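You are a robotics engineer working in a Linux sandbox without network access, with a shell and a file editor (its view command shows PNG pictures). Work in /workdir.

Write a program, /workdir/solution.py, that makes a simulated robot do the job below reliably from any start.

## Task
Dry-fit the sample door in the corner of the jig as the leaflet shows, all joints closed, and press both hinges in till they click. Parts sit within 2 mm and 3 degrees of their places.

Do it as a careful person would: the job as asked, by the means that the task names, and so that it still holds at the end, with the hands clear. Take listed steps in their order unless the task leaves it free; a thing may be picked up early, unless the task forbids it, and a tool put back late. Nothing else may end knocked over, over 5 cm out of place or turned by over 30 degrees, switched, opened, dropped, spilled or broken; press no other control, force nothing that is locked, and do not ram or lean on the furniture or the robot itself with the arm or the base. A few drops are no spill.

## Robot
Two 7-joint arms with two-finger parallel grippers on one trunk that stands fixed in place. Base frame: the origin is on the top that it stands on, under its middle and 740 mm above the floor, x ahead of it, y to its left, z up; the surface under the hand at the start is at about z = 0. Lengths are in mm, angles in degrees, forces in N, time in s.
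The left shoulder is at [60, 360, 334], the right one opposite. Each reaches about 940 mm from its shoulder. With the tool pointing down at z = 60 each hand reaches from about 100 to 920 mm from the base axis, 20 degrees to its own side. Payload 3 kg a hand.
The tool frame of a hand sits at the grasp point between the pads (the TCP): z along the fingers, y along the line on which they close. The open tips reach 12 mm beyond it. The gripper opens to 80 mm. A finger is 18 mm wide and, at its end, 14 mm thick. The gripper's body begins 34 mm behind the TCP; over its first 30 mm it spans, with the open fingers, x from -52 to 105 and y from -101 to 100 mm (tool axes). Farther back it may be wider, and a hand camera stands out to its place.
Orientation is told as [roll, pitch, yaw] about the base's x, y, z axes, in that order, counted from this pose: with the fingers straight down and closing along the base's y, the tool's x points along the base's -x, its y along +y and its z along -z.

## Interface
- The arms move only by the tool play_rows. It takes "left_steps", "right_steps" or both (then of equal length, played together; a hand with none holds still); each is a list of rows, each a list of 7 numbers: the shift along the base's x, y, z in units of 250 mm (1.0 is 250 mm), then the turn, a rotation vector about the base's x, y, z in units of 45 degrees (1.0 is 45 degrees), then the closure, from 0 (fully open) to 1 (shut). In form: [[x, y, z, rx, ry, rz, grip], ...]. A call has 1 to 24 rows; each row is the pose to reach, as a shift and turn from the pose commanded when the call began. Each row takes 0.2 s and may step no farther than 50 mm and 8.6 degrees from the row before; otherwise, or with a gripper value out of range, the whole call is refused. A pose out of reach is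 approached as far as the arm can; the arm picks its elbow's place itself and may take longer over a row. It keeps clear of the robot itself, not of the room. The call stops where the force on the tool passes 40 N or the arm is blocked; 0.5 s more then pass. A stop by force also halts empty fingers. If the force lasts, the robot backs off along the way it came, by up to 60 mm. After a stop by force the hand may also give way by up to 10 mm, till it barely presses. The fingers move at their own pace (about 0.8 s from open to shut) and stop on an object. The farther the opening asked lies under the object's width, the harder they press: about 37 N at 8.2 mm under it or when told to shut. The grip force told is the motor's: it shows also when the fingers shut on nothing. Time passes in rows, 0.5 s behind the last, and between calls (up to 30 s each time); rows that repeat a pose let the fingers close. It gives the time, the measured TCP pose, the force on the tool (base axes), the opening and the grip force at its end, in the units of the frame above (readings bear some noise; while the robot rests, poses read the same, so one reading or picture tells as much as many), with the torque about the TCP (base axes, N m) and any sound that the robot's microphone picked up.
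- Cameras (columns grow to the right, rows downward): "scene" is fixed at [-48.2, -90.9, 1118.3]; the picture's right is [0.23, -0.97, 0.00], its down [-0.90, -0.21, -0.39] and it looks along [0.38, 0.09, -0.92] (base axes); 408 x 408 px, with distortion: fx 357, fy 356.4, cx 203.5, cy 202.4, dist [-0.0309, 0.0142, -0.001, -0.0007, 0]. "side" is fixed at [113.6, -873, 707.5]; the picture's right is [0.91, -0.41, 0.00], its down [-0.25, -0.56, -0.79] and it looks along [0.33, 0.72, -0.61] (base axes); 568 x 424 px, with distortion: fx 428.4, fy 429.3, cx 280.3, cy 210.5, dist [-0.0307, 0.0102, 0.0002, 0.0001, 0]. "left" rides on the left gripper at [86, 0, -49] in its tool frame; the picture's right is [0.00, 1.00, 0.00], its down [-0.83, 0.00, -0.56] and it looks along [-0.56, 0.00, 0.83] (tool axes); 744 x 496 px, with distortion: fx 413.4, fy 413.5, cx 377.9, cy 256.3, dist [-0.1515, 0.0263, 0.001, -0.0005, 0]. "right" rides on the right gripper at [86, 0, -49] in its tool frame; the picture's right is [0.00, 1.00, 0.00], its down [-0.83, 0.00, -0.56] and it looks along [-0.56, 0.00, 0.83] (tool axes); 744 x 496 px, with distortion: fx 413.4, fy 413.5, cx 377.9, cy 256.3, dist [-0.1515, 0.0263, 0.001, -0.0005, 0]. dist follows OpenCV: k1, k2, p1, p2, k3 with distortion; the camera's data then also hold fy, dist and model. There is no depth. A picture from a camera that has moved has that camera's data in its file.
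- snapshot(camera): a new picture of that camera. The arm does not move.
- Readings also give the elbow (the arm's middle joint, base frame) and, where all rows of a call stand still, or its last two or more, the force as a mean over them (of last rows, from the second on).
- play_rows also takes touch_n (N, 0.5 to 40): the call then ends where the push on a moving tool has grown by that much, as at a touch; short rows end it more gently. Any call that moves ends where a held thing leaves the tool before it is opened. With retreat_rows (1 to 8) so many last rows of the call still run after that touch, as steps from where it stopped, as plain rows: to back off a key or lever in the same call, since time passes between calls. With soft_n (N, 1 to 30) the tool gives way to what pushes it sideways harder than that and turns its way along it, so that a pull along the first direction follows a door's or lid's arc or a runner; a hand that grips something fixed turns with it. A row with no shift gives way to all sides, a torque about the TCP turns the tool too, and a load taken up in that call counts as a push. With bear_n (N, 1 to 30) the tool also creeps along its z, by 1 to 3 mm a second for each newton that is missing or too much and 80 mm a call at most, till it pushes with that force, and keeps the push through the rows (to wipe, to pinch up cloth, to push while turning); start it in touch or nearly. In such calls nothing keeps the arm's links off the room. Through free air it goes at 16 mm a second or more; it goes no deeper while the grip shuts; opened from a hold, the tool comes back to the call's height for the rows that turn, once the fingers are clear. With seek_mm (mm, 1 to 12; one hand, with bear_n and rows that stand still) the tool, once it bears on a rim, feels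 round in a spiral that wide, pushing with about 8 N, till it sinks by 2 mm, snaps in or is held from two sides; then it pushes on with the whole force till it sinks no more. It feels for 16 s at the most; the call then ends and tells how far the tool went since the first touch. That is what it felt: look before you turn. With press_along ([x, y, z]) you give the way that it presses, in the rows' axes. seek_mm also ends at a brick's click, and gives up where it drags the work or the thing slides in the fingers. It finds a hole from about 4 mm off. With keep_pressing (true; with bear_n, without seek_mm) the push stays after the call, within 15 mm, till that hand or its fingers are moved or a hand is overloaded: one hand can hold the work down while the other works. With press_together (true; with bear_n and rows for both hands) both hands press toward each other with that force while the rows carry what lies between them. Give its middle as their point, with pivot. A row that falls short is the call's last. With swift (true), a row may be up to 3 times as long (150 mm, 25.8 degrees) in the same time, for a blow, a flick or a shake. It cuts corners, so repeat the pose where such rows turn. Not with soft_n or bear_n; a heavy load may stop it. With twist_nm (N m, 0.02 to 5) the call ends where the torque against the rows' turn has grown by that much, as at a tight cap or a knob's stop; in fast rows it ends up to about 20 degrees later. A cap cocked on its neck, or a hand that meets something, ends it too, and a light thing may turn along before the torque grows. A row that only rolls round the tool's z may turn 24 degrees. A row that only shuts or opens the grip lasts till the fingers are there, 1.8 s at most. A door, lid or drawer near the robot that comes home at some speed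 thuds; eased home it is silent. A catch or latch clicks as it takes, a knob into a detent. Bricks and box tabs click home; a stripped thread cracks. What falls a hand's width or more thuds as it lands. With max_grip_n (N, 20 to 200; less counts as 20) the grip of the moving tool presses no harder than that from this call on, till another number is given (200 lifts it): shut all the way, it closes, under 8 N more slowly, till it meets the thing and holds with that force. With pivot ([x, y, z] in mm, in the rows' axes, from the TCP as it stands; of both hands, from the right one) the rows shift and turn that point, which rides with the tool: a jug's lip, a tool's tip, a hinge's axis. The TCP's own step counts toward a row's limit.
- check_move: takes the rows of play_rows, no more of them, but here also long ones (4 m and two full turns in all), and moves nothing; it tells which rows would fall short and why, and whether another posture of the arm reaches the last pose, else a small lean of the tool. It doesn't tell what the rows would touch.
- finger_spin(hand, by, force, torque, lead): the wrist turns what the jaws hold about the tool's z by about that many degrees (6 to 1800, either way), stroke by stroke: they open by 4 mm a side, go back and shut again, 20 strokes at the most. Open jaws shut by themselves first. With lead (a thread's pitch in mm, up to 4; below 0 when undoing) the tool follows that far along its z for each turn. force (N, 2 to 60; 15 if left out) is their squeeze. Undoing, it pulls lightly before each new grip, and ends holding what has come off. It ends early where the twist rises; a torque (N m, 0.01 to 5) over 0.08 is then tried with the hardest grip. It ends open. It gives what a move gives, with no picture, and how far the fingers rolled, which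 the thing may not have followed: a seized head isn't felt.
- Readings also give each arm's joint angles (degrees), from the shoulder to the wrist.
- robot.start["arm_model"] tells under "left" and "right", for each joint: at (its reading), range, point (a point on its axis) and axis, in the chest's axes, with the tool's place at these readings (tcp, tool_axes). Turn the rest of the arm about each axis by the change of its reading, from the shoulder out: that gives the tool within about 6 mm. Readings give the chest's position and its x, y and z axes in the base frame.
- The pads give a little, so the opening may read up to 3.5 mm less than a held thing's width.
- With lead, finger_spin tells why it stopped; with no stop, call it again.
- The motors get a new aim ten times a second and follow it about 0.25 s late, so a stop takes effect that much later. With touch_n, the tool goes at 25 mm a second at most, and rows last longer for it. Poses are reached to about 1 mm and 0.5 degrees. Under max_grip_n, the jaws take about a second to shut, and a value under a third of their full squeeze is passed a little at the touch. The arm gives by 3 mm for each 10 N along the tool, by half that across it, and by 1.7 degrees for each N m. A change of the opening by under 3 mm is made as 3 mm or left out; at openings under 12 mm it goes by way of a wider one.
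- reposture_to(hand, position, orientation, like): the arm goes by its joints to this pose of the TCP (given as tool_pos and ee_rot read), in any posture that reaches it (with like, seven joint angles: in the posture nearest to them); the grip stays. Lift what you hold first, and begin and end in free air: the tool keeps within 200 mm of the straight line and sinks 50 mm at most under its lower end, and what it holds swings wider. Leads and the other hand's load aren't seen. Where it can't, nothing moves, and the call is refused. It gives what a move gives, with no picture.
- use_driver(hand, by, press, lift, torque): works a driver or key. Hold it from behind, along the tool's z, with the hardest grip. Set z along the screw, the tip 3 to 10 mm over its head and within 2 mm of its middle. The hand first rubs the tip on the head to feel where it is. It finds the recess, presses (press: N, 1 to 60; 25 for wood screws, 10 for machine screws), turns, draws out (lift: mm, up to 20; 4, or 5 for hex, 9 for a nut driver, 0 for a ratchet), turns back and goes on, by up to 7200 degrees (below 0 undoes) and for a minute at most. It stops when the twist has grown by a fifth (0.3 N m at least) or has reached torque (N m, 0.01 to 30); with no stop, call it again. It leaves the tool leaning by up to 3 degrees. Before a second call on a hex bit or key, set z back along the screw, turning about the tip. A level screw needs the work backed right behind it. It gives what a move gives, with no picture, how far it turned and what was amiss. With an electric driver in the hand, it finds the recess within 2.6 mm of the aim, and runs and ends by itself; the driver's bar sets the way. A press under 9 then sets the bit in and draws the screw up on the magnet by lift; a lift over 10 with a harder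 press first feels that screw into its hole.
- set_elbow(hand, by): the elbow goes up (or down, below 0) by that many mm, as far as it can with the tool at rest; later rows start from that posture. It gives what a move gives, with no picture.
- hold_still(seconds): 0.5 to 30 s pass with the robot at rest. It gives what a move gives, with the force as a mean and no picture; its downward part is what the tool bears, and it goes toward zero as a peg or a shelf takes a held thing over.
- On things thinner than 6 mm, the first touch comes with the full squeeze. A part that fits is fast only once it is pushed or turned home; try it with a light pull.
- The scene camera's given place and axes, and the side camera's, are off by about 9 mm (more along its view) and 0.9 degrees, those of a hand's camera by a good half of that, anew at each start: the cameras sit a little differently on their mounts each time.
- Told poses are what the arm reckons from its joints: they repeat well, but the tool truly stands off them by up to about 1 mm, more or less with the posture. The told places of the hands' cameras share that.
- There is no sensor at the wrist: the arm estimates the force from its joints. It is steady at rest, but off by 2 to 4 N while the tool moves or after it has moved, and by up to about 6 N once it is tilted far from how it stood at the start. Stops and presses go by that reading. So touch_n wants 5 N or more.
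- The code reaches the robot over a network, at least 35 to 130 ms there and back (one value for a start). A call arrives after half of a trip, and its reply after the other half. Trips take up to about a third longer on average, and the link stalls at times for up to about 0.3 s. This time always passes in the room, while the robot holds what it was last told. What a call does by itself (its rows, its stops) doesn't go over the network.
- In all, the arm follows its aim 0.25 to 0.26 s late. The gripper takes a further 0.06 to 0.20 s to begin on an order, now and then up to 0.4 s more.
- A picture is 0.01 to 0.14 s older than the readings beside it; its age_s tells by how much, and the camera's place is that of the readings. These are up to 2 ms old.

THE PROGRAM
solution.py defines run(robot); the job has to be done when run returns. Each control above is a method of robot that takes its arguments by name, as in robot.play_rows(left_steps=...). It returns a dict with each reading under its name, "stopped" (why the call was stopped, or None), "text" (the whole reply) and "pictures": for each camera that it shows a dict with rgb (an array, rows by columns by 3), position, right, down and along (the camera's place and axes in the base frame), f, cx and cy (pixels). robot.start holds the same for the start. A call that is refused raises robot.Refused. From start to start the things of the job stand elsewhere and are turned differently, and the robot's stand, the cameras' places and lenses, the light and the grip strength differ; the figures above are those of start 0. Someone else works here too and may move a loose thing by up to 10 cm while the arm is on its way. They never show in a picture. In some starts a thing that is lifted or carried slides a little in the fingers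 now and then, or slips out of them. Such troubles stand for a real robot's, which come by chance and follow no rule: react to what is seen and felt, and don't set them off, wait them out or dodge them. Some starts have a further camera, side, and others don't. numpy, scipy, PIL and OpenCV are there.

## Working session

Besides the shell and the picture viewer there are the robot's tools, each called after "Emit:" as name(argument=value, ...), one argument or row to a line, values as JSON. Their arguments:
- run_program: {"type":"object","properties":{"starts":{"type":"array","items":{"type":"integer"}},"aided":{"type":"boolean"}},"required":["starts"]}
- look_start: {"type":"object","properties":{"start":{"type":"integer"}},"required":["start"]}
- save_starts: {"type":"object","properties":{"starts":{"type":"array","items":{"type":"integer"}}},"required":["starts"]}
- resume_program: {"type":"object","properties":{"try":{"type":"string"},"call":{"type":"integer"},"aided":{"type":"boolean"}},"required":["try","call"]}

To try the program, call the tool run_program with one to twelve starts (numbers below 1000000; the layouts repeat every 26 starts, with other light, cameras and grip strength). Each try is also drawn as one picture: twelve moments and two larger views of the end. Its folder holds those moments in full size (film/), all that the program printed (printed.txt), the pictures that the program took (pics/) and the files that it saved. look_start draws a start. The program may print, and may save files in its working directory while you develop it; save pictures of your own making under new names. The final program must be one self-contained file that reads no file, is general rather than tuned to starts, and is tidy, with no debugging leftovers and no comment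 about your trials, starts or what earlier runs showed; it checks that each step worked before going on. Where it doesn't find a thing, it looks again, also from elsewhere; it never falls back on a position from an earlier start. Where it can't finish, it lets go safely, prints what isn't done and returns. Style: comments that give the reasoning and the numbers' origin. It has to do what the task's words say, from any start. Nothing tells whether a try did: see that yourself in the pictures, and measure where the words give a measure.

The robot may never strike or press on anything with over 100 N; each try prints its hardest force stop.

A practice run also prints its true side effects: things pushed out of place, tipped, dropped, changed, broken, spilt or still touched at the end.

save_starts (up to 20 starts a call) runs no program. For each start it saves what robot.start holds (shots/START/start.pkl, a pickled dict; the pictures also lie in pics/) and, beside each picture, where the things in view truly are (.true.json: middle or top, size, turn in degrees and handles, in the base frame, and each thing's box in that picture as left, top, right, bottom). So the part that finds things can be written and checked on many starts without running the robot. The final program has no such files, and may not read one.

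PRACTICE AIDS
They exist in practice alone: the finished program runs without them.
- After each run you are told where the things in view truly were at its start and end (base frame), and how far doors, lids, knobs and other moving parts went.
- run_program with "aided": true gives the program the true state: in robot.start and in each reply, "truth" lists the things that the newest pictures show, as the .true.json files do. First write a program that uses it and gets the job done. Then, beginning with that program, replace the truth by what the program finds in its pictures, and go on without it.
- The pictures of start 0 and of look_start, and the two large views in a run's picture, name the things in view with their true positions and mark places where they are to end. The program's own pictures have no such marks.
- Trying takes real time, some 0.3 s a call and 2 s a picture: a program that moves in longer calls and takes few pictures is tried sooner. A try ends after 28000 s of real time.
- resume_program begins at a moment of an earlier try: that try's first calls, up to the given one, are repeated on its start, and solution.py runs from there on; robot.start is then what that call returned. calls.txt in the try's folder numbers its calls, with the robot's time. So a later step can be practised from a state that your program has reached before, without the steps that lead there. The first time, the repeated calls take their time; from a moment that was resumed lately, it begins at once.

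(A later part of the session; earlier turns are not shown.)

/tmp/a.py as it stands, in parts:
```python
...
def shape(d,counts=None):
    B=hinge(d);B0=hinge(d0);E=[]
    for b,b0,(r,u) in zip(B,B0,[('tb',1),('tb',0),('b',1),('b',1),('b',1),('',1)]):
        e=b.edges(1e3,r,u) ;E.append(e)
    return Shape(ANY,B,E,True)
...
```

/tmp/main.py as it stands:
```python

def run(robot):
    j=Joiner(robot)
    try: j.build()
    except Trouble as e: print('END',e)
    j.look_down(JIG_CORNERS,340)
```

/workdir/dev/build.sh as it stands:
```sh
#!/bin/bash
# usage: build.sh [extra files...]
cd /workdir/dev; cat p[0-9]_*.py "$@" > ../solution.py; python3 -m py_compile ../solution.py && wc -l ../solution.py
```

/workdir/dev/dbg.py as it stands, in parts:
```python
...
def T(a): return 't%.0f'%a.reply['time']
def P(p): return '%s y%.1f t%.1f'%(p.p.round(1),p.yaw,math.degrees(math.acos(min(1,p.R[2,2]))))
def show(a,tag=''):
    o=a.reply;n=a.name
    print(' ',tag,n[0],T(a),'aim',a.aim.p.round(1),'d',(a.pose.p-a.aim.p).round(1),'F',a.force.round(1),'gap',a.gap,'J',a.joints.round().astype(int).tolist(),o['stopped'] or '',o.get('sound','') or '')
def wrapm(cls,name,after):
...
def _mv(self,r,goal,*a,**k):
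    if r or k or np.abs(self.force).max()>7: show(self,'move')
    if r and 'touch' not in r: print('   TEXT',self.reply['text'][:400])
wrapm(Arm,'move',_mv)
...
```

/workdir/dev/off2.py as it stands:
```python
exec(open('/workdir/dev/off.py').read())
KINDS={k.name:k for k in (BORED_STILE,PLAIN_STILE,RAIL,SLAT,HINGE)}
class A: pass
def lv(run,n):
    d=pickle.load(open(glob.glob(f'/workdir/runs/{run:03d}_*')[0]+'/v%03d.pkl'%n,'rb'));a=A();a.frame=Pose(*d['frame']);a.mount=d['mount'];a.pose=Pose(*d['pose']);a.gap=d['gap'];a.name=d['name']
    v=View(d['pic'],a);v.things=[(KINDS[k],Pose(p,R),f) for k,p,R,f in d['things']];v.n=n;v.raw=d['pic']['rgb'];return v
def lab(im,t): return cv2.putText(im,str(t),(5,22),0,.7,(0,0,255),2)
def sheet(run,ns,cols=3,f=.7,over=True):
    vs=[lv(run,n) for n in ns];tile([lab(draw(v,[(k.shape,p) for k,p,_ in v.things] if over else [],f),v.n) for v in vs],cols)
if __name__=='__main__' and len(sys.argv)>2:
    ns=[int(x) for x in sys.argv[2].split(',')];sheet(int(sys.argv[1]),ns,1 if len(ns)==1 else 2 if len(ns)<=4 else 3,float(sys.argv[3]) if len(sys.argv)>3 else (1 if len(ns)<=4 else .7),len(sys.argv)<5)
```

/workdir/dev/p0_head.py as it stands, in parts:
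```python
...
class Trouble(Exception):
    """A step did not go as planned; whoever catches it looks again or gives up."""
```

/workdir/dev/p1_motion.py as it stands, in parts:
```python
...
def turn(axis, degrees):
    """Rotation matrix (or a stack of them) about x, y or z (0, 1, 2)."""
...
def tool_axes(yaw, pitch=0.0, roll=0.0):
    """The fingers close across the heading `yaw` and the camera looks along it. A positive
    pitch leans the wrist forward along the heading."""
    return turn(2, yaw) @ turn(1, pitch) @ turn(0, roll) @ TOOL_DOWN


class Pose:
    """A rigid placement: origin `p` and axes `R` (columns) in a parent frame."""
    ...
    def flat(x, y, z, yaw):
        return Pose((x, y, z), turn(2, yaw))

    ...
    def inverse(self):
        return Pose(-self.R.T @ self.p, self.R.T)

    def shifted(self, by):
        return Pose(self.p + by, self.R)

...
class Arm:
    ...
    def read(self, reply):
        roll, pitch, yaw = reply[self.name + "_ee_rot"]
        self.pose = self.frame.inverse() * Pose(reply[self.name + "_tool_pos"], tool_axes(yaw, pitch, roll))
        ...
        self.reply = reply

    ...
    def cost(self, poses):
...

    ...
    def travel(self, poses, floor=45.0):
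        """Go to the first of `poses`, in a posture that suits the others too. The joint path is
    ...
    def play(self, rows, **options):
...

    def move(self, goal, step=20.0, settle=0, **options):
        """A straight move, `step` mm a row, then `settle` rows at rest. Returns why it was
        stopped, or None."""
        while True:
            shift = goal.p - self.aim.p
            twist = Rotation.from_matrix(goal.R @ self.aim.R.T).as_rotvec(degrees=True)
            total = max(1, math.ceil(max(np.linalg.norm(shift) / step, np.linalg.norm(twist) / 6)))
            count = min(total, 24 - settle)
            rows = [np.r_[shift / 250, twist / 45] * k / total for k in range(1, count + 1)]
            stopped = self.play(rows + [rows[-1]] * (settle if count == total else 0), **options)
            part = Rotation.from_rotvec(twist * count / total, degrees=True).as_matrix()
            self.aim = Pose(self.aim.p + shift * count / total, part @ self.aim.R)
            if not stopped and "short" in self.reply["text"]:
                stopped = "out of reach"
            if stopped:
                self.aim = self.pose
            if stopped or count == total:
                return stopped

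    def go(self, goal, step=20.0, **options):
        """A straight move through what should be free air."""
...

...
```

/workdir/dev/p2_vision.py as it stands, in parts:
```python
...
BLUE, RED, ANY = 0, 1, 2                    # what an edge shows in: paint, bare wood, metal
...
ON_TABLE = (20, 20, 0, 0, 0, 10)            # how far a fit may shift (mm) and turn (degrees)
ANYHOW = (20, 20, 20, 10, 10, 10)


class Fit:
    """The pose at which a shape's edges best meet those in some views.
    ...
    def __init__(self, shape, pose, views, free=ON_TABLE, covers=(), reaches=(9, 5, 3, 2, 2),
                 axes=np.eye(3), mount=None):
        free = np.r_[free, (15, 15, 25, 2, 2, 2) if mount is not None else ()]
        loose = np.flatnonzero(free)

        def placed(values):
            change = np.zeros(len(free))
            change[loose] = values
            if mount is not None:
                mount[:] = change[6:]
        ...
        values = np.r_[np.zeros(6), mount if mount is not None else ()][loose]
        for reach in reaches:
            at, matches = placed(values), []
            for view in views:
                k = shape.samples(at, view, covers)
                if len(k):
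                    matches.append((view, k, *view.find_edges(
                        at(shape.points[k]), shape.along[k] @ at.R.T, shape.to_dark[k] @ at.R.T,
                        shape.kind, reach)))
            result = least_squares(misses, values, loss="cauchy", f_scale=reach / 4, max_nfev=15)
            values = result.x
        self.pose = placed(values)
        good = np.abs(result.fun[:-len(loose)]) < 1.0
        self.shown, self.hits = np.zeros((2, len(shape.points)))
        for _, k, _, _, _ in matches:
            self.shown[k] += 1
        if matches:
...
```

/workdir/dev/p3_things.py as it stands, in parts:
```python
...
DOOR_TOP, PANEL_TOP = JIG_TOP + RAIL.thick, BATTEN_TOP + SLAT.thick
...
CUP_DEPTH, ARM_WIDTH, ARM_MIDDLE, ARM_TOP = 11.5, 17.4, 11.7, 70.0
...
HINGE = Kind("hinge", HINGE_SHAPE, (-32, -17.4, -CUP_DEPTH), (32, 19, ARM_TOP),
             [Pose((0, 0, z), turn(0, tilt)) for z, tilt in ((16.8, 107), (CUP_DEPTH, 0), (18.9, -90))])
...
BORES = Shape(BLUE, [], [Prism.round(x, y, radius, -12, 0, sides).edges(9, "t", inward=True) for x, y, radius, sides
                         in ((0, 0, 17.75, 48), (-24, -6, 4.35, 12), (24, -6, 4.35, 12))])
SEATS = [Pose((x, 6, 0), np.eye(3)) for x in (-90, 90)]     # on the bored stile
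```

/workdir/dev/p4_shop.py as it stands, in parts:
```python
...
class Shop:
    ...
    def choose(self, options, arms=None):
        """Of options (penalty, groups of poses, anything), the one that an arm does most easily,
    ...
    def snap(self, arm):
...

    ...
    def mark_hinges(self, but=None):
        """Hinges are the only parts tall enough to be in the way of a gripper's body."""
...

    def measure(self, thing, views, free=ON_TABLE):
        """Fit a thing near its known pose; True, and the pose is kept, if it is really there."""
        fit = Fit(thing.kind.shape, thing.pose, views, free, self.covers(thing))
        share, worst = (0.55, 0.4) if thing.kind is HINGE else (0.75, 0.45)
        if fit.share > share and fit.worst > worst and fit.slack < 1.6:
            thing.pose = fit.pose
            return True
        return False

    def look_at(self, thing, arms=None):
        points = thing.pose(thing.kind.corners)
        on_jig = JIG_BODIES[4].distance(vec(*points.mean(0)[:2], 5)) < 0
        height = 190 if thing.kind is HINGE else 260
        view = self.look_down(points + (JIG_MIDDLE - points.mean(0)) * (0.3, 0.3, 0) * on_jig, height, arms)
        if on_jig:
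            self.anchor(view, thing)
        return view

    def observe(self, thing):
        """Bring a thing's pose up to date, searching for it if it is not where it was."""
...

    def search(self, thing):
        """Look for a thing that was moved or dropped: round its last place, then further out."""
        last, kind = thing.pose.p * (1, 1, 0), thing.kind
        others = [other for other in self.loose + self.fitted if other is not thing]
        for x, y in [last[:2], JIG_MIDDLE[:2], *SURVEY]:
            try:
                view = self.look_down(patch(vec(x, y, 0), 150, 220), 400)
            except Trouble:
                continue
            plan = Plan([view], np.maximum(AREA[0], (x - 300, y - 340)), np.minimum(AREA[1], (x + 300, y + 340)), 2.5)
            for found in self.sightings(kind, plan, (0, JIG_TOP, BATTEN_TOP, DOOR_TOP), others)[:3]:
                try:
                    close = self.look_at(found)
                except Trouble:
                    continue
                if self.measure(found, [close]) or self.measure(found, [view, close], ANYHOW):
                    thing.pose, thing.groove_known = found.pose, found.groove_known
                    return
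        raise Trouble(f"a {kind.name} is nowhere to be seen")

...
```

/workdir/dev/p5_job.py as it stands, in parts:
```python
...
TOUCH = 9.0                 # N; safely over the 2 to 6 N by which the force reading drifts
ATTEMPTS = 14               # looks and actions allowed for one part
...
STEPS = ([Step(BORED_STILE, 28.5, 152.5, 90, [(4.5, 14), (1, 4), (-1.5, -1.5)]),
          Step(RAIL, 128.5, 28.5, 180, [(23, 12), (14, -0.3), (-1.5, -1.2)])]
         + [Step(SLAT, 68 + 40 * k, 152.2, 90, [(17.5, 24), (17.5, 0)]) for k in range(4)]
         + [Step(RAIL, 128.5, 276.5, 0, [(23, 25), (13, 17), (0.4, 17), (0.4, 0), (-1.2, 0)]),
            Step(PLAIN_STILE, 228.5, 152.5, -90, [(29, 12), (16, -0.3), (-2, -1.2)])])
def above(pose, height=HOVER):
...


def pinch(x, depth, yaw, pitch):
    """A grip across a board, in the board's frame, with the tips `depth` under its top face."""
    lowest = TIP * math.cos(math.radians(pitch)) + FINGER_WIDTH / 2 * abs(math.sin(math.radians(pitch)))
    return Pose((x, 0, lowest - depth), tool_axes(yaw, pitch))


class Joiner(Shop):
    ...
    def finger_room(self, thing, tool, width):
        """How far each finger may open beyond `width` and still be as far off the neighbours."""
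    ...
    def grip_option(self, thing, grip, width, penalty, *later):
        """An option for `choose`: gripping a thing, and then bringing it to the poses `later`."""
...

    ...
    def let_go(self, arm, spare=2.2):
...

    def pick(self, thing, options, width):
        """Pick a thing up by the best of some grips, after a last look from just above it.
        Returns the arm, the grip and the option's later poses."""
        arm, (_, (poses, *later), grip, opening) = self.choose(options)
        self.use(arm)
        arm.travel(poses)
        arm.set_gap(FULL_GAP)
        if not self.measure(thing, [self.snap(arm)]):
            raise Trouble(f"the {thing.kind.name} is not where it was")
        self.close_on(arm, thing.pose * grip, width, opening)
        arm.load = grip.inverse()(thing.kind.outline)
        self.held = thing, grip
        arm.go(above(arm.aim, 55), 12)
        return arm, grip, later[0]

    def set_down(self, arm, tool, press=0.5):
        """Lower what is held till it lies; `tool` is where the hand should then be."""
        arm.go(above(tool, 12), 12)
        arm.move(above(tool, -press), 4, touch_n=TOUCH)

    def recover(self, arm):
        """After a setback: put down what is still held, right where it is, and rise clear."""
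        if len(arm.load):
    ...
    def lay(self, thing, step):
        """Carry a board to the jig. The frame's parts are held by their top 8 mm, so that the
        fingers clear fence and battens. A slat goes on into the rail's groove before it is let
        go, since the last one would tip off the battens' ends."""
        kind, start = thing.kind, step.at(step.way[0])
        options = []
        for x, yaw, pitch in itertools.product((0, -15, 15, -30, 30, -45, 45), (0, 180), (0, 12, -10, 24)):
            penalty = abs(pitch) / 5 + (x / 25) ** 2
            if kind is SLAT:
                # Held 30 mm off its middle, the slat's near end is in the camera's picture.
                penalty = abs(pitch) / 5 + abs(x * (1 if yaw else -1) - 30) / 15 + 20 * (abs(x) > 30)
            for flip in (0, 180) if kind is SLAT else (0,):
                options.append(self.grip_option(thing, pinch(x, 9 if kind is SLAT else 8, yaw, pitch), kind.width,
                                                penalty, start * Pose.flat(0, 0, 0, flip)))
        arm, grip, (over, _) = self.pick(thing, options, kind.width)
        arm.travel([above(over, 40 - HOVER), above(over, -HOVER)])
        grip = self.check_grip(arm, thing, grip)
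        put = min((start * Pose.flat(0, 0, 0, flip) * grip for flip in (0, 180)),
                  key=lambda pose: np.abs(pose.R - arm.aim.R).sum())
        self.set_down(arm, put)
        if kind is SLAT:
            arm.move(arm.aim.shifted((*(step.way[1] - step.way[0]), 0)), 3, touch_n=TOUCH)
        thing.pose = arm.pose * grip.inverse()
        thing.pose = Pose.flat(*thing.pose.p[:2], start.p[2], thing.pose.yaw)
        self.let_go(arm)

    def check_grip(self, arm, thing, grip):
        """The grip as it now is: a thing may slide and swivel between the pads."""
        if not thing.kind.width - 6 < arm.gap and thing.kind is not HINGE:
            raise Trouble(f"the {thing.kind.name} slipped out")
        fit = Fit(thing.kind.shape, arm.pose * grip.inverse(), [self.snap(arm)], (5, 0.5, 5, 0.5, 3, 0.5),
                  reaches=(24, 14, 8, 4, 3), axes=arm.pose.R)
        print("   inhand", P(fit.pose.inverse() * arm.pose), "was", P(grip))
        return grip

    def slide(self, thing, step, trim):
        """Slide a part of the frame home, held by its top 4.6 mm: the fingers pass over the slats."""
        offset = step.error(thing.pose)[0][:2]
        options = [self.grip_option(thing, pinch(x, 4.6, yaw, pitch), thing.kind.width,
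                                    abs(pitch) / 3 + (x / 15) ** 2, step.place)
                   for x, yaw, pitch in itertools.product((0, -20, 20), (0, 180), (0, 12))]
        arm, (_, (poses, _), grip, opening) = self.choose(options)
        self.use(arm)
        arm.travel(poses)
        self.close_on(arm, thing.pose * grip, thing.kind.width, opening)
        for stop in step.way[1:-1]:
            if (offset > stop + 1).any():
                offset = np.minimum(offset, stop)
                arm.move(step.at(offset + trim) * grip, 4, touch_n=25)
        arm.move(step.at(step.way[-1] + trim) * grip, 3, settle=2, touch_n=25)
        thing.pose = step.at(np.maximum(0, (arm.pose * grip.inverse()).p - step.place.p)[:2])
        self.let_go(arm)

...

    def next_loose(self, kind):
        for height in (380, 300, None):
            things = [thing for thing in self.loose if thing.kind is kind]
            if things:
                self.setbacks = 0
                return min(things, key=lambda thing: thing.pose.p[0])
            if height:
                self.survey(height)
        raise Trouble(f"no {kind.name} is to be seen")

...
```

```bash
cd /workdir; grep -v -E '^(left_|right_|   TEXT)' runs/009_start0/printed.txt | cut -c1-190 | sed -n '7p;14,110p'
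```

```text
  fit calibrate [1, 2, 3, 4, 5, 6, 7] [ 6.  -6.9  0. ] y0.2 t0.0 moved [ 0.1 -0.   0. ] s1.00 w1.00 k0.13 [6.54, 0.4, 10.31, 0.3, 0.61, -0.5]
  fit calibrate [8, 9, 10, 11, 12, 13, 14] [ 5. -5.  0.] y-0.2 t0.0 moved [-0.   0.1  0. ] s1.00 w0.99 k0.13 [-2.26, 5.38, 12.54, -0.39, -0.71, 0.53]
  fit find_leaflet [15] [-46.5 158.8   0. ] y89.6 t63.0 moved [-2.5 -1.2  0. ] s0.57 w0.16 k0.99 
 found bored stile [164.9 -74.   19. ] y-1.2 t0.0
 found plain stile [ 119.6 -192.2   19. ] y0.1 t0.0
 found rail [ 259.5 -285.2   19. ] y173.7 t0.0
 found rail [  39.8 -271.2   19. ] y0.2 t0.0
 found slat [234.6 489.8  18. ] y88.0 t0.0
 found slat [164.8 494.9  18. ] y86.9 t0.0
 found slat [ 94.8 495.9  18. ] y88.1 t0.0
 found slat [ 24.8 498.6  18. ] y86.9 t0.0
 found hinge [-149.3  430.1   16.8] y111.6 t107.0
 found hinge [-83.6 576.1  16.8] y-37.8 t107.0
  fit measure [20] [166.1 -74.6  19. ] y-1.1 t0.0 moved [ 1.2 -0.6  0. ] s1.00 w1.00 k0.34 
  fit measure [21] [164.7 -75.1  19. ] y-1.2 t0.0 moved [-1.3 -0.5  0. ] s0.98 w0.79 k0.61 
   bands 1 0.1 0.47 0.09
 groove bored stile [166.1 -74.6  19. ] y178.9 t0.0
t139 bored stile offset [137.56, -227.11, -12.0] yaw 88.88 tilt 0.0 [0. 0.]
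  fit measure [22] [165.8 -74.5  19. ] y178.8 t0.0 moved [-0.2  0.1  0. ] s1.00 w1.00 k63.25 
  TROUBLE the bored stile is not where it was
  fit measure [23] [165.7 -74.2  19. ] y178.9 t0.0 moved [-0.4  0.4  0. ] s1.00 w1.00 k0.34 
t147 bored stile offset [137.17, -226.67, -12.0] yaw 88.90 tilt 0.0 [0. 0.]
  fit measure [24] [164.1 -74.4  19. ] y178.7 t0.0 moved [-1.6 -0.2  0. ] s0.99 w0.98 k1.00 
  move l t158 aim [179.1 -74.7  46.4] d [-0.1 -0.7 -0.1] F [ 0.9 -0.1  0.9] gap 65.1 J [58, 18, -6, 151, 127, -7, -76]  
  move l t159 aim [179.1 -74.7  24.4] d [-0.7 -0.3 -0.2] F [-0.2  0.7  0.2] gap 65.1 J [68, 23, -16, 150, 131, -2, -78]  
  gap0 l t161 aim [179.1 -74.7  24.4] d [-0.6 -0.2 -0.1] F [-0.1  0.9  0.1] gap 56.7 J [68, 23, -16, 150, 131, -2, -78]  
  fit check_grip [25] [ 28.9 165.7  74.6] y92.7 t1.5 moved [-4.2 -0.5  3.8] s0.19 w0.17 k63.25 
   inhand [-14.6  -3.5   1.9] y177.1 t171.4 was [-15.    0.    5.4] y180.0 t170.0
  move l t171 aim [ 32.9 151.8  36. ] d [0. 0. 0.] F [ 0.   1.1 -2.1] gap 56.7 J [45, 33, 1, 125, 23, 17, -66] stopped in row 4 (left hand): the force on the tool changed by as much as was a
right
  fit anchor [26] [ 0.4 -0.2  0. ] y0.0 t0.0 moved [ 0.4 -0.2  0. ] s1.00 w1.00 k0.36 
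  fit measure [26] [ 33.1 164.2  31. ] y90.0 t0.0 moved [ 0.2 -2.6  0. ] s1.00 w1.00 k0.40 
t177 bored stile offset [4.59, 11.73, 0.0] yaw 0.02 tilt 0.0 [0. 0.]
  move l t182 aim [ 33.1 164.2  60.4] d [ 0.3 -0.3  0.1] F [-1.  -0.6 -0.4] gap 64.7 J [45, 31, 1, 120, -1, 29, -44]  
  move l t183 aim [ 33.1 164.2  38.4] d [-0.2  0.1 -0.1] F [0.6 1.4 0.6] gap 64.7 J [45, 34, 1, 119, -1, 27, -44]  
  gap0 l t185 aim [ 33.1 164.2  38.4] d [-0.1  0.1 -0. ] F [0.4 1.5 0.8] gap 56.5 J [45, 34, 1, 119, -1, 27, -44]  
  move l t186 aim [ 29.5 156.5  38.4] d [ 0.2  0.3 -0.2] F [ 0.1  1.4 -1.2] gap 56.5 J [44, 34, 1, 120, -1, 27, -44]  
  move l t188 aim [ 27.  151.   38.4] d [ 1.4  1.4 -0.2] F [ 2.9  4.6 -1.9] gap 56.5 J [43, 33, 1, 120, -1, 26, -45]  
  fit anchor [27] [ 0.6 -0.4  0. ] y0.1 t0.0 moved [ 0.6 -0.4  0. ] s1.00 w1.00 k0.44 
  fit measure [27] [ 28.5 152.6  31. ] y90.0 t0.0 moved [-0.   0.1  0. ] s1.00 w1.00 k0.34 
t195 bored stile offset [-0.03, 0.07, 0.0] yaw -0.04 tilt 0.0 [0. 0.]
  fit measure [28] [  40.2 -270.7   19. ] y0.1 t0.0 moved [0.4 0.5 0. ] s1.00 w1.00 k0.24 
  fit measure [29] [  40.2 -270.3   19. ] y0.2 t0.0 moved [-0.1  0.4  0. ] s1.00 w1.00 k0.21 
   bands -1 0.13 0.13 0.09
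 groove rail [  40.2 -270.7   19. ] y-179.9 t0.0
t202 rail offset [-88.26, -299.24, -12.0] yaw 0.11 tilt 0.0 [0. 0.]
  fit measure [30] [  40.7 -271.1   19. ] y-179.9 t0.0 moved [ 0.5 -0.4  0. ] s0.91 w0.43 k0.34 
  TROUBLE the rail is not where it was
  fit measure [31] [  40.1 -270.8   19. ] y-179.9 t0.0 moved [-0.1 -0.1  0. ] s1.00 w1.00 k0.25 
t215 rail offset [-88.4, -299.34, -12.0] yaw 0.10 tilt 0.0 [0. 0.]
  fit measure [32] [  39.7 -271.1   19. ] y-179.9 t0.0 moved [-0.4 -0.3  0. ] s0.79 w0.07 k1.45 
  TROUBLE the rail is not where it was
  fit measure [33] [  40.1 -270.9   19. ] y-179.9 t0.0 moved [ 0.  -0.1  0. ] s1.00 w1.00 k0.24 
t221 rail offset [-88.37, -299.42, -12.0] yaw 0.11 tilt 0.0 [0. 0.]
  fit measure [34] [  39.6 -271.1   19. ] y-179.9 t0.0 moved [-0.5 -0.2  0. ] s0.94 w0.64 k0.15 
  move l t226 aim [  39.6 -271.1   45. ] d [ 0.2 -0.3  0. ] F [-0.2  0.1  0.5] gap 63.0 J [-11, 16, 6, 154, -9, 10, 3]  
  move l t227 aim [  39.6 -271.1   23. ] d [0.5 0.6 0.2] F [-0.7 -1.5  0.3] gap 63.0 J [-9, 20, 3, 153, -10, 6, 5]  
  gap0 l t229 aim [  39.6 -271.1   23. ] d [0.5 0.5 0.3] F [-1.2 -1.6  0.5] gap 56.5 J [-9, 20, 3, 153, -10, 6, 5]  
  fit check_grip [35] [151.5  41.1  71.7] y-179.8 t0.3 moved [0.  0.4 1.1] s0.94 w0.86 k0.14 
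   inhand [0.  0.4 2.9] y179.8 t179.9 was [0. 0. 4.] y180.0 t180.0
  move l t236 aim [151.5  40.5  34.5] d [0.5 0.  0.6] F [-1.9 -0.4 -0.9] gap 56.5 J [43, 18, 2, 152, -4, 9, 48]  
  fit anchor [36] [-0.1  0.7  0. ] y-0.0 t0.0 moved [-0.1  0.7  0. ] s1.00 w1.00 k0.34 
  fit measure [36] [152.2  40.3  31. ] y-179.9 t0.0 moved [ 0.2 -0.2  0. ] s0.94 w0.83 k0.26 
t243 rail offset [23.66, 11.76, 0.0] yaw 0.07 tilt 0.0 [0. 0.]
  move l t248 aim [152.2  40.3  60.4] d [ 0.7  0.  -0.1] F [-0.5  0.  -0.7] gap 65.3 J [32, 14, 11, 154, -11, 13, 54]  
  move l t249 aim [152.2  40.3  38.4] d [ 0.2 -0.2  0.2] F [-1.6 -1.3 -1.1] gap 65.3 J [34, 18, 8, 152, -14, 10, 56]  
  gap0 l t251 aim [152.2  40.3  38.4] d [ 0.2 -0.3  0.1] F [-1.6 -1.4 -1.3] gap 56.1 J [34, 18, 8, 152, -14, 10, 56]  
  move l t253 aim [142.5  28.2  38.4] d [ 0.   0.7 -0.1] F [0.6 3.2 0.6] gap 56.1 J [32, 18, 8, 152, -14, 10, 53]  
  move l t255 aim [127.   27.3  38.4] d [ 1.3  1.4 -0.1] F [ 7.8  5.2 -0.5] gap 56.1 J [30, 19, 9, 151, -13, 11, 51]  
  fit anchor [37] [-0.2  0.4  0. ] y0.0 t0.0 moved [-0.2  0.4  0. ] s1.00 w1.00 k0.38 
  fit measure [37] [128.4  28.8  31. ] y179.9 t0.0 moved [-0.1  0.1  0. ] s0.92 w0.81 k0.31 
t262 rail offset [-0.05, 0.34, 0.0] yaw -0.08 tilt 0.0 [0. 0.]
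  fit measure [38] [ 24.8 500.3  18. ] y86.8 t0.0 moved [-0.   1.7  0. ] s1.00 w1.00 k0.53 
t269 slat offset [-43.24, 348.09, -6.6] yaw -3.17 tilt 0.0 [0. 0.]
  fit measure [39] [ 24.7 500.2  18. ] y86.7 t0.0 moved [-0.1 -0.1  0. ] s0.85 w0.67 k0.70 
  move r t277 aim [ 22.9 470.3  43. ] d [0.2 0.2 0.1] F [-0.5  0.5  1.1] gap 48.1 J [7, 18, -5, 152, 8, 11, 87]  
  move r t278 aim [ 22.9 470.3  21. ] d [0.2 0.4 0.1] F [-0.3 -0.   0.5] gap 48.1 J [5, 22, -3, 150, 9, 8, 86]  
  gap0 r t280 aim [ 22.9 470.3  21. ] d [0.3 0.4 0.2] F [-0.3 -0.3  0.7] gap 39.1 J [5, 22, -4, 150, 9, 8, 86]  
  fit check_grip [40] [ 85.9 176.   65.1] y-90.3 t0.3 moved [ 0.3 -0.   0.6] s1.00 w1.00 k63.25 
   inhand [-30.   -0.3   2.5] y-179.9 t179.8 was [-30.   0.   3.] y180.0 t180.0
  move r t290 aim [ 85.5 206.2  39.6] d [-0.4  0.1  3.5] F [1.2 2.4 8.9] gap 39.1 J [29, 20, 6, 147, -9, 13, -46]  
  move r t291 aim [ 84.4 206.1  43. ] d [0. 0. 0.] F [-0.6  1.5  3. ] gap 39.1 J [29, 20, 6, 147, -10, 13, -46] stopped in row 3 (right hand): the force on the tool changed by as much as was
right
  move r t293 aim [ 84.4 182.1  43. ] d [1.7 0.2 0.1] F [-0.   2.5  0.8] gap 39.1 J [31, 21, 6, 144, -9, 15, -44]  
  fit anchor [41] [-0.1  0.1  0. ] y0.0 t0.0 moved [-0.1  0.1  0. ] s1.00 w1.00 k0.47 
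  fit measure [41] [ 84.1 150.9  24.6] y-89.9 t0.0 moved [-2.1 -1.3  0. ] s0.76 w0.47 k0.53 
t299 slat offset [16.14, -1.25, 0.0] yaw 0.08 tilt 0.0 [0. 0.]
  move r t304 aim [119.  152.2  51.1] d [ 0.   0.7 -0.1] F [0.2 0.8 2.1] gap 50.2 J [49, 19, -4, 146, 4, 15, 42]  
  move r t306 aim [119.  152.2  29.1] d [0.  0.1 0.5] F [0.3 1.1 2.3] gap 50.2 J [48, 23, -3, 144, 4, 12, 42]  
  move r t308 aim [105.6 151.7  28.9] d [0. 0. 0.] F [1.5 0.5 1.2] gap 50.0 J [47, 24, -3, 142, 4, 14, 40] stopped in row 8 (right hand): the force on the tool changed by as much as was aske
  fit anchor [42] [-0.3  0.6  0. ] y-0.0 t0.0 moved [-0.3  0.6  0. ] s0.98 w0.94 k0.45 
  fit measure [42] [ 77.3 151.4  24.6] y90.2 t0.0 moved [0.5 0.4 0. ] s1.00 w1.00 k0.40 
t313 slat offset [9.33, -0.81, 0.0] yaw 0.21 tilt 0.0 [0. 0.]
  move r t318 aim [112.3 152.2  51.1] d [0.5 0.1 0.2] F [-0.5  0.8  0.9] gap 50.2 J [47, 19, -2, 145, 2, 16, 42]  
  move r t319 aim [112.3 152.2  29.1] d [ 0.3  0.1 -0.5] F [-0.6  0.1  2.3] gap 50.2 J [46, 23, -2, 144, 3, 13, 42]  
  move r t321 aim [105.6 152.   29.2] d [0. 0. 0.] F [1.8 0.3 1.5] gap 50.0 J [46, 24, -2, 142, 3, 14, 41] stopped in row 6 (right hand): the force on the tool changed by as much as was aske
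  fit anchor [43] [-0.6  0.3  0. ] y0.0 t0.0 moved [-0.6  0.3  0. ] s0.98 w0.94 k0.47 
  fit measure [43] [ 77.4 151.4  24.6] y90.2 t0.0 moved [0.6 0.  0. ] s1.00 w1.00 k0.45 
```

```bash
cd /workdir; python3 dev/off2.py 9 22,25,32,35,40,42 .7 x
```

```text
(no output)
```

View /tmp/l.png

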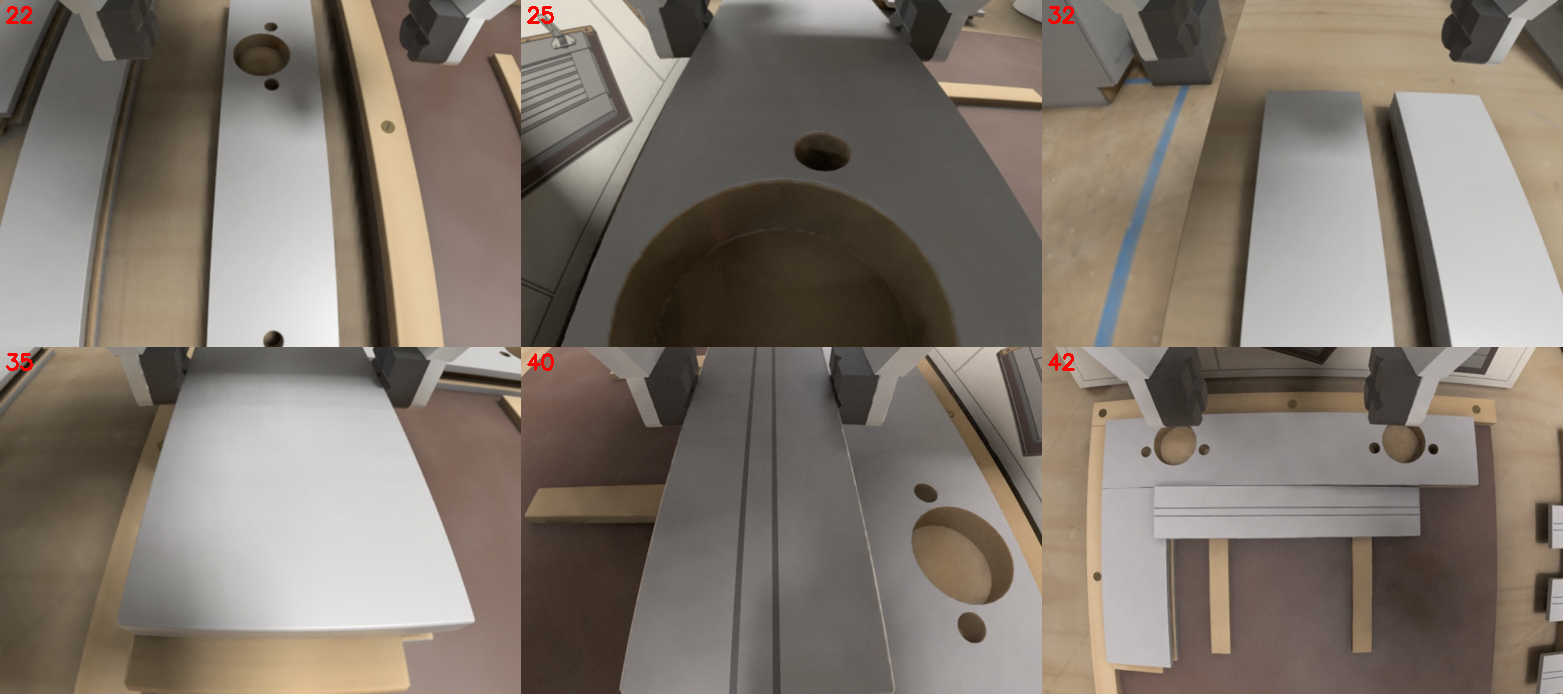

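```bash
cd /workdir; python3 - <<'E'
def edit(p):
    global s,path
    if path: open(path,'w').write(s)
    path=p and 'dev/'+p
    if p: s=open(path).read()
path=None
def rep(a,b):
    global s
    assert s.count(a)==1,(a,s.count(a));s=s.replace(a,b)
edit('p1_motion.py')
rep('''            part = Rotation.from_rotvec(twist * count / total, degrees=True).as_matrix()
            self.aim = Pose(self.aim.p + shift * count / total, part @ self.aim.R)
            if not stopped and "short" in self.reply["text"]:
                stopped = "out of reach"
            if stopped:
                self.aim = self.pose
''','''            share = count / total
            if stopped:                     # the commanded pose is then as far on as the tool got
                share = (self.pose.p - self.aim.p) @ shift / max(shift @ shift, 1e-6)
            part = Rotation.from_rotvec(twist * np.clip(share, 0, 1), degrees=True).as_matrix()
            self.aim = Pose(self.aim.p + shift * share, part @ self.aim.R)
            if not stopped and "short" in self.reply["text"]:
                stopped = "out of reach"
            if stopped and "row's line" not in stopped:
                self.aim = self.pose
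''')
edit('p2_vision.py')
rep("axes=np.eye(3), mount=None):","axes=np.eye(3), mount=None, kind=None):")
rep("                        shape.kind, reach)))","                        shape.kind if kind is None else kind, reach)))")
rep("ANYHOW = (20, 20, 20, 10, 10, 10)\n","")
edit('p4_shop.py')
i=s.index("    def measure(");j=s.index("    def look_at(")
s=s[:i]+'''    def measure(self, thing, views, slack=1.6):
        """Fit a thing near its known pose; True, and the pose is kept, if it is really there.
        It is taken to rest as before unless another height or tilt fits clearly better."""
        kind, covers = thing.kind, self.covers(thing)
        level = best = Fit(kind.shape, thing.pose, views, ON_TABLE, covers)
        pose = level.pose
        if level.share < 0.93:
            roll = 5 if kind is HINGE or len(views) > 1 else 0.5
            free = Fit(kind.shape, pose, views, (10, 10, 10, roll, 5, 5), covers, axes=pose.R)
            if free.share > level.share + 0.08:
                best = free
                if np.abs(free.pose(kind.corners) - pose(kind.corners))[:, 2].max() > 3.5:
                    pose = free.pose
        share, worst = (0.5, 0.35) if kind is HINGE else (0.78, 0.45)
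        if best.share > share and best.worst > worst and level.slack < slack:
            thing.pose = pose
            return True
        return False

'''+s[j:]
rep("self.measure(found, [view, close], ANYHOW)","self.measure(found, [view, close])")
edit('p5_job.py')
rep("[(17.5, 24), (17.5, 0)]) for k in range(4)]","[(gap, 24), (gap, 0)])\n            for k, gap in enumerate((27, 17.5, 17.5, 17.5))]")
rep("if not self.measure(thing, [self.snap(arm)]):","if not self.measure(thing, [self.snap(arm)], slack=np.inf):")
rep('''        arm.move(above(tool, -press), 4, touch_n=TOUCH)
''','''        arm.move(above(tool, -press), 4, touch_n=TOUCH)
        if arm.pose.p[2] > tool.p[2] + 3:
            raise Trouble("something is in the way where a part is to be set down")
''')
rep("        arm.go(above(tool, 12), 12)\n        arm.move(above(tool, -press)","        arm.go(above(tool, 20), 12)\n        arm.move(above(tool, -press)")
i=s.index("    def check_grip(");j=s.index("    def slide(")
s=s[:i]+'''    def check_grip(self, arm, thing, grip, view=None):
        """The grip as it now is: a thing may slide and swivel between the pads. In the hand's
        shadow it may be darker than what lies under it, so edges of either sense count."""
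        view = view or self.snap(arm)
        fit = Fit(thing.kind.shape, arm.pose * grip.inverse(), [view], (5, 1, 5, 0.5, 3, 0.5),
                  reaches=(16, 10, 6, 4, 3), axes=arm.pose.R, kind=ANY)
        print("   inhand", P(fit.pose.inverse() * arm.pose), "was", P(grip))
        return fit.pose.inverse() * arm.pose if fit.share > 0.5 else grip

'''+s[j:]
rep('''        grip = self.check_grip(arm, thing, grip)
''','''        self.check_grip(arm, thing, grip)
''')
i=s.index("    def next_loose(")
s=s[:i]+'''    # -- hinges -------------------------------------------------------------------------------

    def hinge_grip(self, hinge, along, heading, pitch, lowest):
        """A grip on a lying hinge's arm, `along` mm from the flange, in the hinge's frame. The
        heading counts from the way the arm points; the TCP stays `lowest` above the floor."""
        point = hinge((0, ARM_MIDDLE, along))
        point[2] = max(point[2], floor_under(hinge) + lowest)
        way = math.degrees(math.atan2(hinge.R[1, 2], hinge.R[0, 2]))
        return hinge.inverse() * Pose(point, tool_axes(way + heading, pitch))

    def tilted_grip(self, hinge):
        """The hand leans over the arm's tip by 47 degrees: its body then just clears the floor."""
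        return self.hinge_grip(hinge, 57, 0, 47, 18)

    def stage(self, thing):
        """Bring a hinge from wherever it lies to the middle of the door's panel. There is room
        there for the leaning hand, which there may not be beside the leaflet."""
        hinge, options = thing.pose, []
        for way in (90, -90):
            spin = way - math.degrees(math.atan2(hinge.R[1, 2], hinge.R[0, 2]))
            place = Pose((128, 152 - way * 0.6, hinge.p[2] - floor_under(hinge) + PANEL_TOP), turn(2, spin) @ hinge.R)
            tilted = place * self.tilted_grip(place)
            later = min(arm.cost([above(tilted), tilted]) for arm in self.arms)
            for heading, askew, pitch in itertools.product((0, 180), (0, -18, 18, -36, 36), (0, 20, -10, 35)):
                # Jaws that come askew turn the hinge to themselves as they shut.
                grip = self.hinge_grip(hinge, 42, heading, pitch, 15 + abs(pitch) / 12)
                tool = hinge * grip
                tool = Pose(tool.p, turn(2, askew) @ tool.R)
                penalty = later + abs(askew) / 6 + abs(pitch) / 10 + self.whim.uniform(0, 2 * self.setbacks)
                penalty += 2 * (4 - self.finger_room(thing, tool, 36))
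                options.append((penalty, [[above(tool), tool], [above(place * grip), place * grip]],
                                hinge.inverse() * tool, 44, grip))
        arm, grip, (over, put) = self.pick(thing, options, ARM_WIDTH)
        arm.travel([above(put, 45), put], 55)
        self.check_grip(arm, thing, grip)
        self.set_down(arm, put, 1.5)
        thing.pose = put * grip.inverse()
        self.let_go(arm, 12)

    def stand_up(self, thing):
        """Turn a staged hinge upright and stand it on a rail. The hand ends leaning the other
        way by 60 degrees, camera down, so the camera has to hang beyond the door's edge."""
        grip = self.tilted_grip(thing.pose)
        side = np.sign(thing.pose.R[2, 1])
        options = []
        for x, (y, yaw), askew in itertools.product((150, 110), ((280, 0), (25, 180)), (0, -25, 25)):
            stand = Pose.flat(x, y, DOOR_TOP + CUP_DEPTH, yaw + askew + 90 - 90 * side)
            options.append(self.grip_option(thing, grip, 36, abs(askew) / 12 + (y < 100), stand))
        arm, grip, (over, put) = self.pick(thing, options, ARM_WIDTH)
        stand = put * grip.inverse()
        arm.travel([above(put, 35), put], 55)
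        self.check_grip(arm, thing, grip)
        self.set_down(arm, put, 1)
        thing.pose = stand
        self.let_go(arm, 14)

    def press_in(self, thing, seat):
        """Take an upright hinge from above, line it up with its bores as the camera sees both,
        and press it home."""
        options = [self.grip_option(thing, Pose((0, ARM_MIDDLE, 57), tool_axes(90, pitch)), 36, abs(pitch) / 2, seat)
                   for pitch in (0, -10, 10, 20)]
        arm, grip, (over, put) = self.pick(thing, options, ARM_WIDTH)
        arm.travel([above(put, 50), put], 55)
        arm.go(above(put, 26), 12)
        view = self.snap(arm)
        grip = self.check_grip(arm, thing, grip, view)
        held = arm.pose * grip.inverse()
        bores = Fit(BORES, seat, [view], (3, 3, 0, 0, 0, 1), [(held, body) for body in HINGE_BODIES])
        put = bores.pose * grip
        arm.go(above(put, CUP_DEPTH + 2.5), 6, settle=1)
        for _ in range(2):
            arm.go(arm.aim.shifted((put.p - arm.pose.p) * (1, 1, 0)), settle=1)
        print("before", arm.pose.p - put.p)
        arm.play([np.zeros(6)] * 6, bear_n=30, seek_mm=3, press_along=[0, 0, -1])
        print("after", arm.pose.p - put.p, arm.reply["text"][-700:], arm.reply.get("sound"))
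        arm.aim = arm.pose
        thing.pose = seat
        self.let_go(arm, 8)

    def fit_hinge(self, thing, seat):
        self.mark_hinges(but=thing)
        for attempt in range(ATTEMPTS):
            try:
                self.observe(thing)
                hinge = thing.pose
                print(T(self.busy), "hinge", P(hinge), "seat", P(seat))
                if np.linalg.norm(hinge.p - seat.p) < 1.5:
                    return
                if hinge.R[2, 2] > 0.9:
                    self.press_in(thing, seat)
                elif abs(hinge.R[1, 2]) > 0.85 and np.abs(hinge((0, 0, 55))[:2] - (128, 152)).max() < 25:
                    self.stand_up(thing)
                else:
                    self.stage(thing)
            except Trouble:
                self.setbacks += 1
                self.recover(self.busy)
        raise Trouble("a hinge could not be pressed in")

'''+s[i:]
s+='''        for seat in SEATS:
            thing = self.next_loose(HINGE)
            self.fit_hinge(thing, STEPS[0].place * seat)
            self.loose.remove(thing)
            self.fitted.append(thing)
'''
rep('''        arm, (_, (poses, *later), grip, opening) = self.choose(options)''','''        arm, (_, (poses, *later), grip, opening, *turned) = self.choose(options)''')
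rep('''        arm.load = grip.inverse()(thing.kind.outline)
''','''        grip = turned[0] if turned else grip
        arm.load = grip.inverse()(thing.kind.outline)
''')
rep('''def pinch(''','''def floor_under(hinge):
    return min(hinge(np.c_[body.outline, np.full(len(body.outline), z)])[:, 2].min()
               for body in HINGE_BODIES for z in (body.bottom, body.top))


def pinch(''')
edit('dbg.py')
rep("if r and 'touch' not in r: print('   TEXT',self.reply['text'][:400])","if r and 'as much as was asked' not in r: print('   TEXT',r,'|',' / '.join(l for l in self.reply['text'].split('\\n') if not l.startswith(('left_','right_','chest','time'))))")
rep("o['stopped'] or ''","(o['stopped'] or '')[:75]")
rep("if r or k or np.abs","if r or 'touch_n' in k or np.abs")
edit(None)
E
dev/build.sh dbg.py /tmp/main.py
```

```text
1486 ../solution.py
```

Emit:
run_program(
  starts=[0],
)

```text
start 0: the program ran to its end; ended at 589 s after 424 calls; force stops 2, the hardest at 40 N; side effects: none; picture: runs/010_start0/film.png
truly, at the start (base frame, mm): bored stile middle [335.0, 184.0, 10.0], turned -1.0 degrees; door rail middle [240.0, 395.0, 10.0], turned -6.0 degrees; door rail middle [460.0, 382.0, 10.0], turned 0.0 degrees; plain stile middle [380.0, 303.0, 10.0], turned 0.0 degrees; beaded slat middle [265.0, -380.0, 15.0], turned -92.0 degrees; beaded slat middle [335.0, -385.0, 15.0], turned -93.0 degrees; beaded slat middle [405.0, -386.0, 15.0], turned -92.0 degrees; beaded slat middle [475.0, -391.0, 15.0], turned -93.0 degrees; cup hinge middle [623.0, -334.0, 9.0], turned -67.0 degrees; cup hinge middle [601.0, -446.0, 9.0], turned 142.0 degrees; leaflet middle [642.0, -49.0, 133.0], turned -90.0 degrees; slat rest middle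 [370.0, -384.0, 6.0], turned -93.0 degrees; toe kick clip middle [495.0, -621.0, 14.0], turned -96.0 degrees; leg mount middle [387.0, -622.0, 28.0], turned 0.0 degrees; toe kick clip middle [496.0, -702.0, 14.0], turned -82.0 degrees; leg mount middle [387.0, -702.0, 28.0], turned 0.0 degrees
truly, at the end (base frame, mm): bored stile middle [473.0, -43.0, 22.0], turned -90.0 degrees; door rail middle [240.0, 395.0, 10.0], turned -6.0 degrees; door rail middle [372.0, 81.0, 22.0], turned 0.0 degrees; plain stile middle [380.0, 303.0, 10.0], turned 0.0 degrees; beaded slat middle [265.0, -380.0, 15.0], turned -92.0 degrees; beaded slat middle [353.0, -42.0, 21.0], turned 90.0 degrees; beaded slat middle [393.0, -43.0, 21.0], turned -90.0 degrees; beaded slat middle [434.0, -43.0, 21.0], turned 90.0 degrees; cup hinge middle [623.0, -334.0, 9.0], turned -67.0 degrees; cup hinge middle [601.0, -446.0, 9.0], turned 142.0 degrees; leaflet middle [642.0, -49.0, 133.0], turned -90.0 degrees; slat rest middle [370.0, -384.0, 6.0], turned -93.0 degrees
truly, parts that move: palm sander switch turns from 0 (shut) to 50 (open) degrees: -0 at the start, -0 to -0 on the way, -0 at the end; moisture meter power button slides from 0 (shut) to 3 (open) mm: -0 at the start, -0 to -0 on the way, -0 at the end
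0.1] F [0.8 0.2 2.1] gap 50.2 J [50, 20, 0, 151, 0, 9, 51]  
  fit anchor [55] [-0.3  0.3  0. ] y-0.0 t0.0 moved [-0.3  0.3  0. ] s1.00 w1.00 k0.43 
  fit measure [55] [147.6 151.1  24.6] y90.0 t0.0 moved [-0.4 -0.   0. ] s1.00 w1.00 k0.43 
t528 slat offset [-0.37, -1.05, 0.0] yaw -0.05 tilt 0.0 [1.1 0.6]
  move r t534 aim [183.7 152.2  29.1] d [-0.2  0.  -0.5] F [-0.4  1.1  2.2] gap 50.2 J [51, 20, 0, 152, 0, 8, 52]  
  move r t535 aim [178.1 152.2  29.1] d [-0.   0.2 -0.3] F [1.  1.5 1.5] gap 50.2 J [50, 20, 0, 152, 0, 9, 51]  
  fit anchor [56] [-0.4  0.5  0. ] y-0.0 t0.0 moved [-0.4  0.5  0. ] s1.00 w1.00 k0.41 
  fit measure [56] [147.7 151.2  24.6] y90.0 t0.0 moved [-0.3  0.1  0. ] s1.00 w1.00 k0.41 
t540 slat offset [-0.35, -0.97, 0.0] yaw 0.05 tilt 0.0 [1.3 0.6]
  move r t546 aim [184.  152.2  29.1] d [ 0.3  0.1 -0. ] F [0.3 0.1 2.8] gap 50.2 J [50, 20, 0, 152, -1, 8, 52]  
  move r t548 aim [178.3 152.2  29.1] d [-0.2 -0.4  0.1] F [0.6 0.2 1.6] gap 50.2 J [50, 20, 1, 152, -1, 8, 51]  
  fit anchor [57] [-0.3  0.8  0. ] y0.0 t0.0 moved [-0.3  0.8  0. ] s1.00 w1.00 k0.46 
  fit measure [57] [147.6 151.1  24.6] y89.9 t0.0 moved [-0.4 -0.1  0. ] s1.00 w1.00 k0.40 
t553 slat offset [-0.41, -1.07, 0.0] yaw -0.12 tilt 0.0 [1.6 0.6]
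  move r t559 aim [184.3 152.2  29.1] d [-0.2  0.3 -0.1] F [0.  0.  2.4] gap 50.2 J [50, 20, 0, 152, -1, 9, 52]  
  move r t560 aim [178.6 152.2  29.1] d [-0.2 -0.2 -0.4] F [1.4 0.  1.7] gap 50.2 J [50, 20, 0, 152, -1, 9, 51]  
  fit anchor [58] [-0.4  0.9  0. ] y0.0 t0.0 moved [-0.4  0.9  0. ] s1.00 w1.00 k0.46 
  fit measure [58] [147.6 151.2  24.6] y89.9 t0.0 moved [-0.4  0.1  0. ] s1.00 w1.00 k0.40 
t565 slat offset [-0.42, -1.01, 0.0] yaw -0.10 tilt 0.0 [1.8 0.6]
  move r t571 aim [184.6 152.2  29.1] d [-0.1 -0.2 -0.6] F [-0.1  0.5  1.6] gap 50.2 J [51, 20, 0, 152, -1, 8, 52]  
  move r t572 aim [178.9 152.2  29.1] d [-0.3 -0.4 -0.2] F [0.7 1.5 1.2] gap 50.2 J [50, 20, 0, 151, -1, 9, 52]  
  fit anchor [59] [0.  0.3 0. ] y0.0 t0.0 moved [0.  0.3 0. ] s1.00 w1.00 k0.38 
  fit measure [59] [147.6 151.3  24.6] y89.8 t0.0 moved [-0.4  0.2  0. ] s1.00 w1.00 k0.45 
t577 slat offset [-0.38, -0.86, 0.0] yaw -0.16 tilt 0.0 [2.1 0.6]
  move r t583 aim [184.9 152.2  29.1] d [-0.3 -0.2 -0.8] F [-0.3  0.7  1.5] gap 50.2 J [50, 20, 1, 152, -2, 8, 53]  
  move r t585 aim [179.1 152.2  29.1] d [-0.3  0.  -0.6] F [1.  0.4 0.4] gap 50.2 J [49, 20, 1, 152, -2, 9, 52]  
  TROUBLE the slat could not be fitted
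END the slat could not be fitted
```

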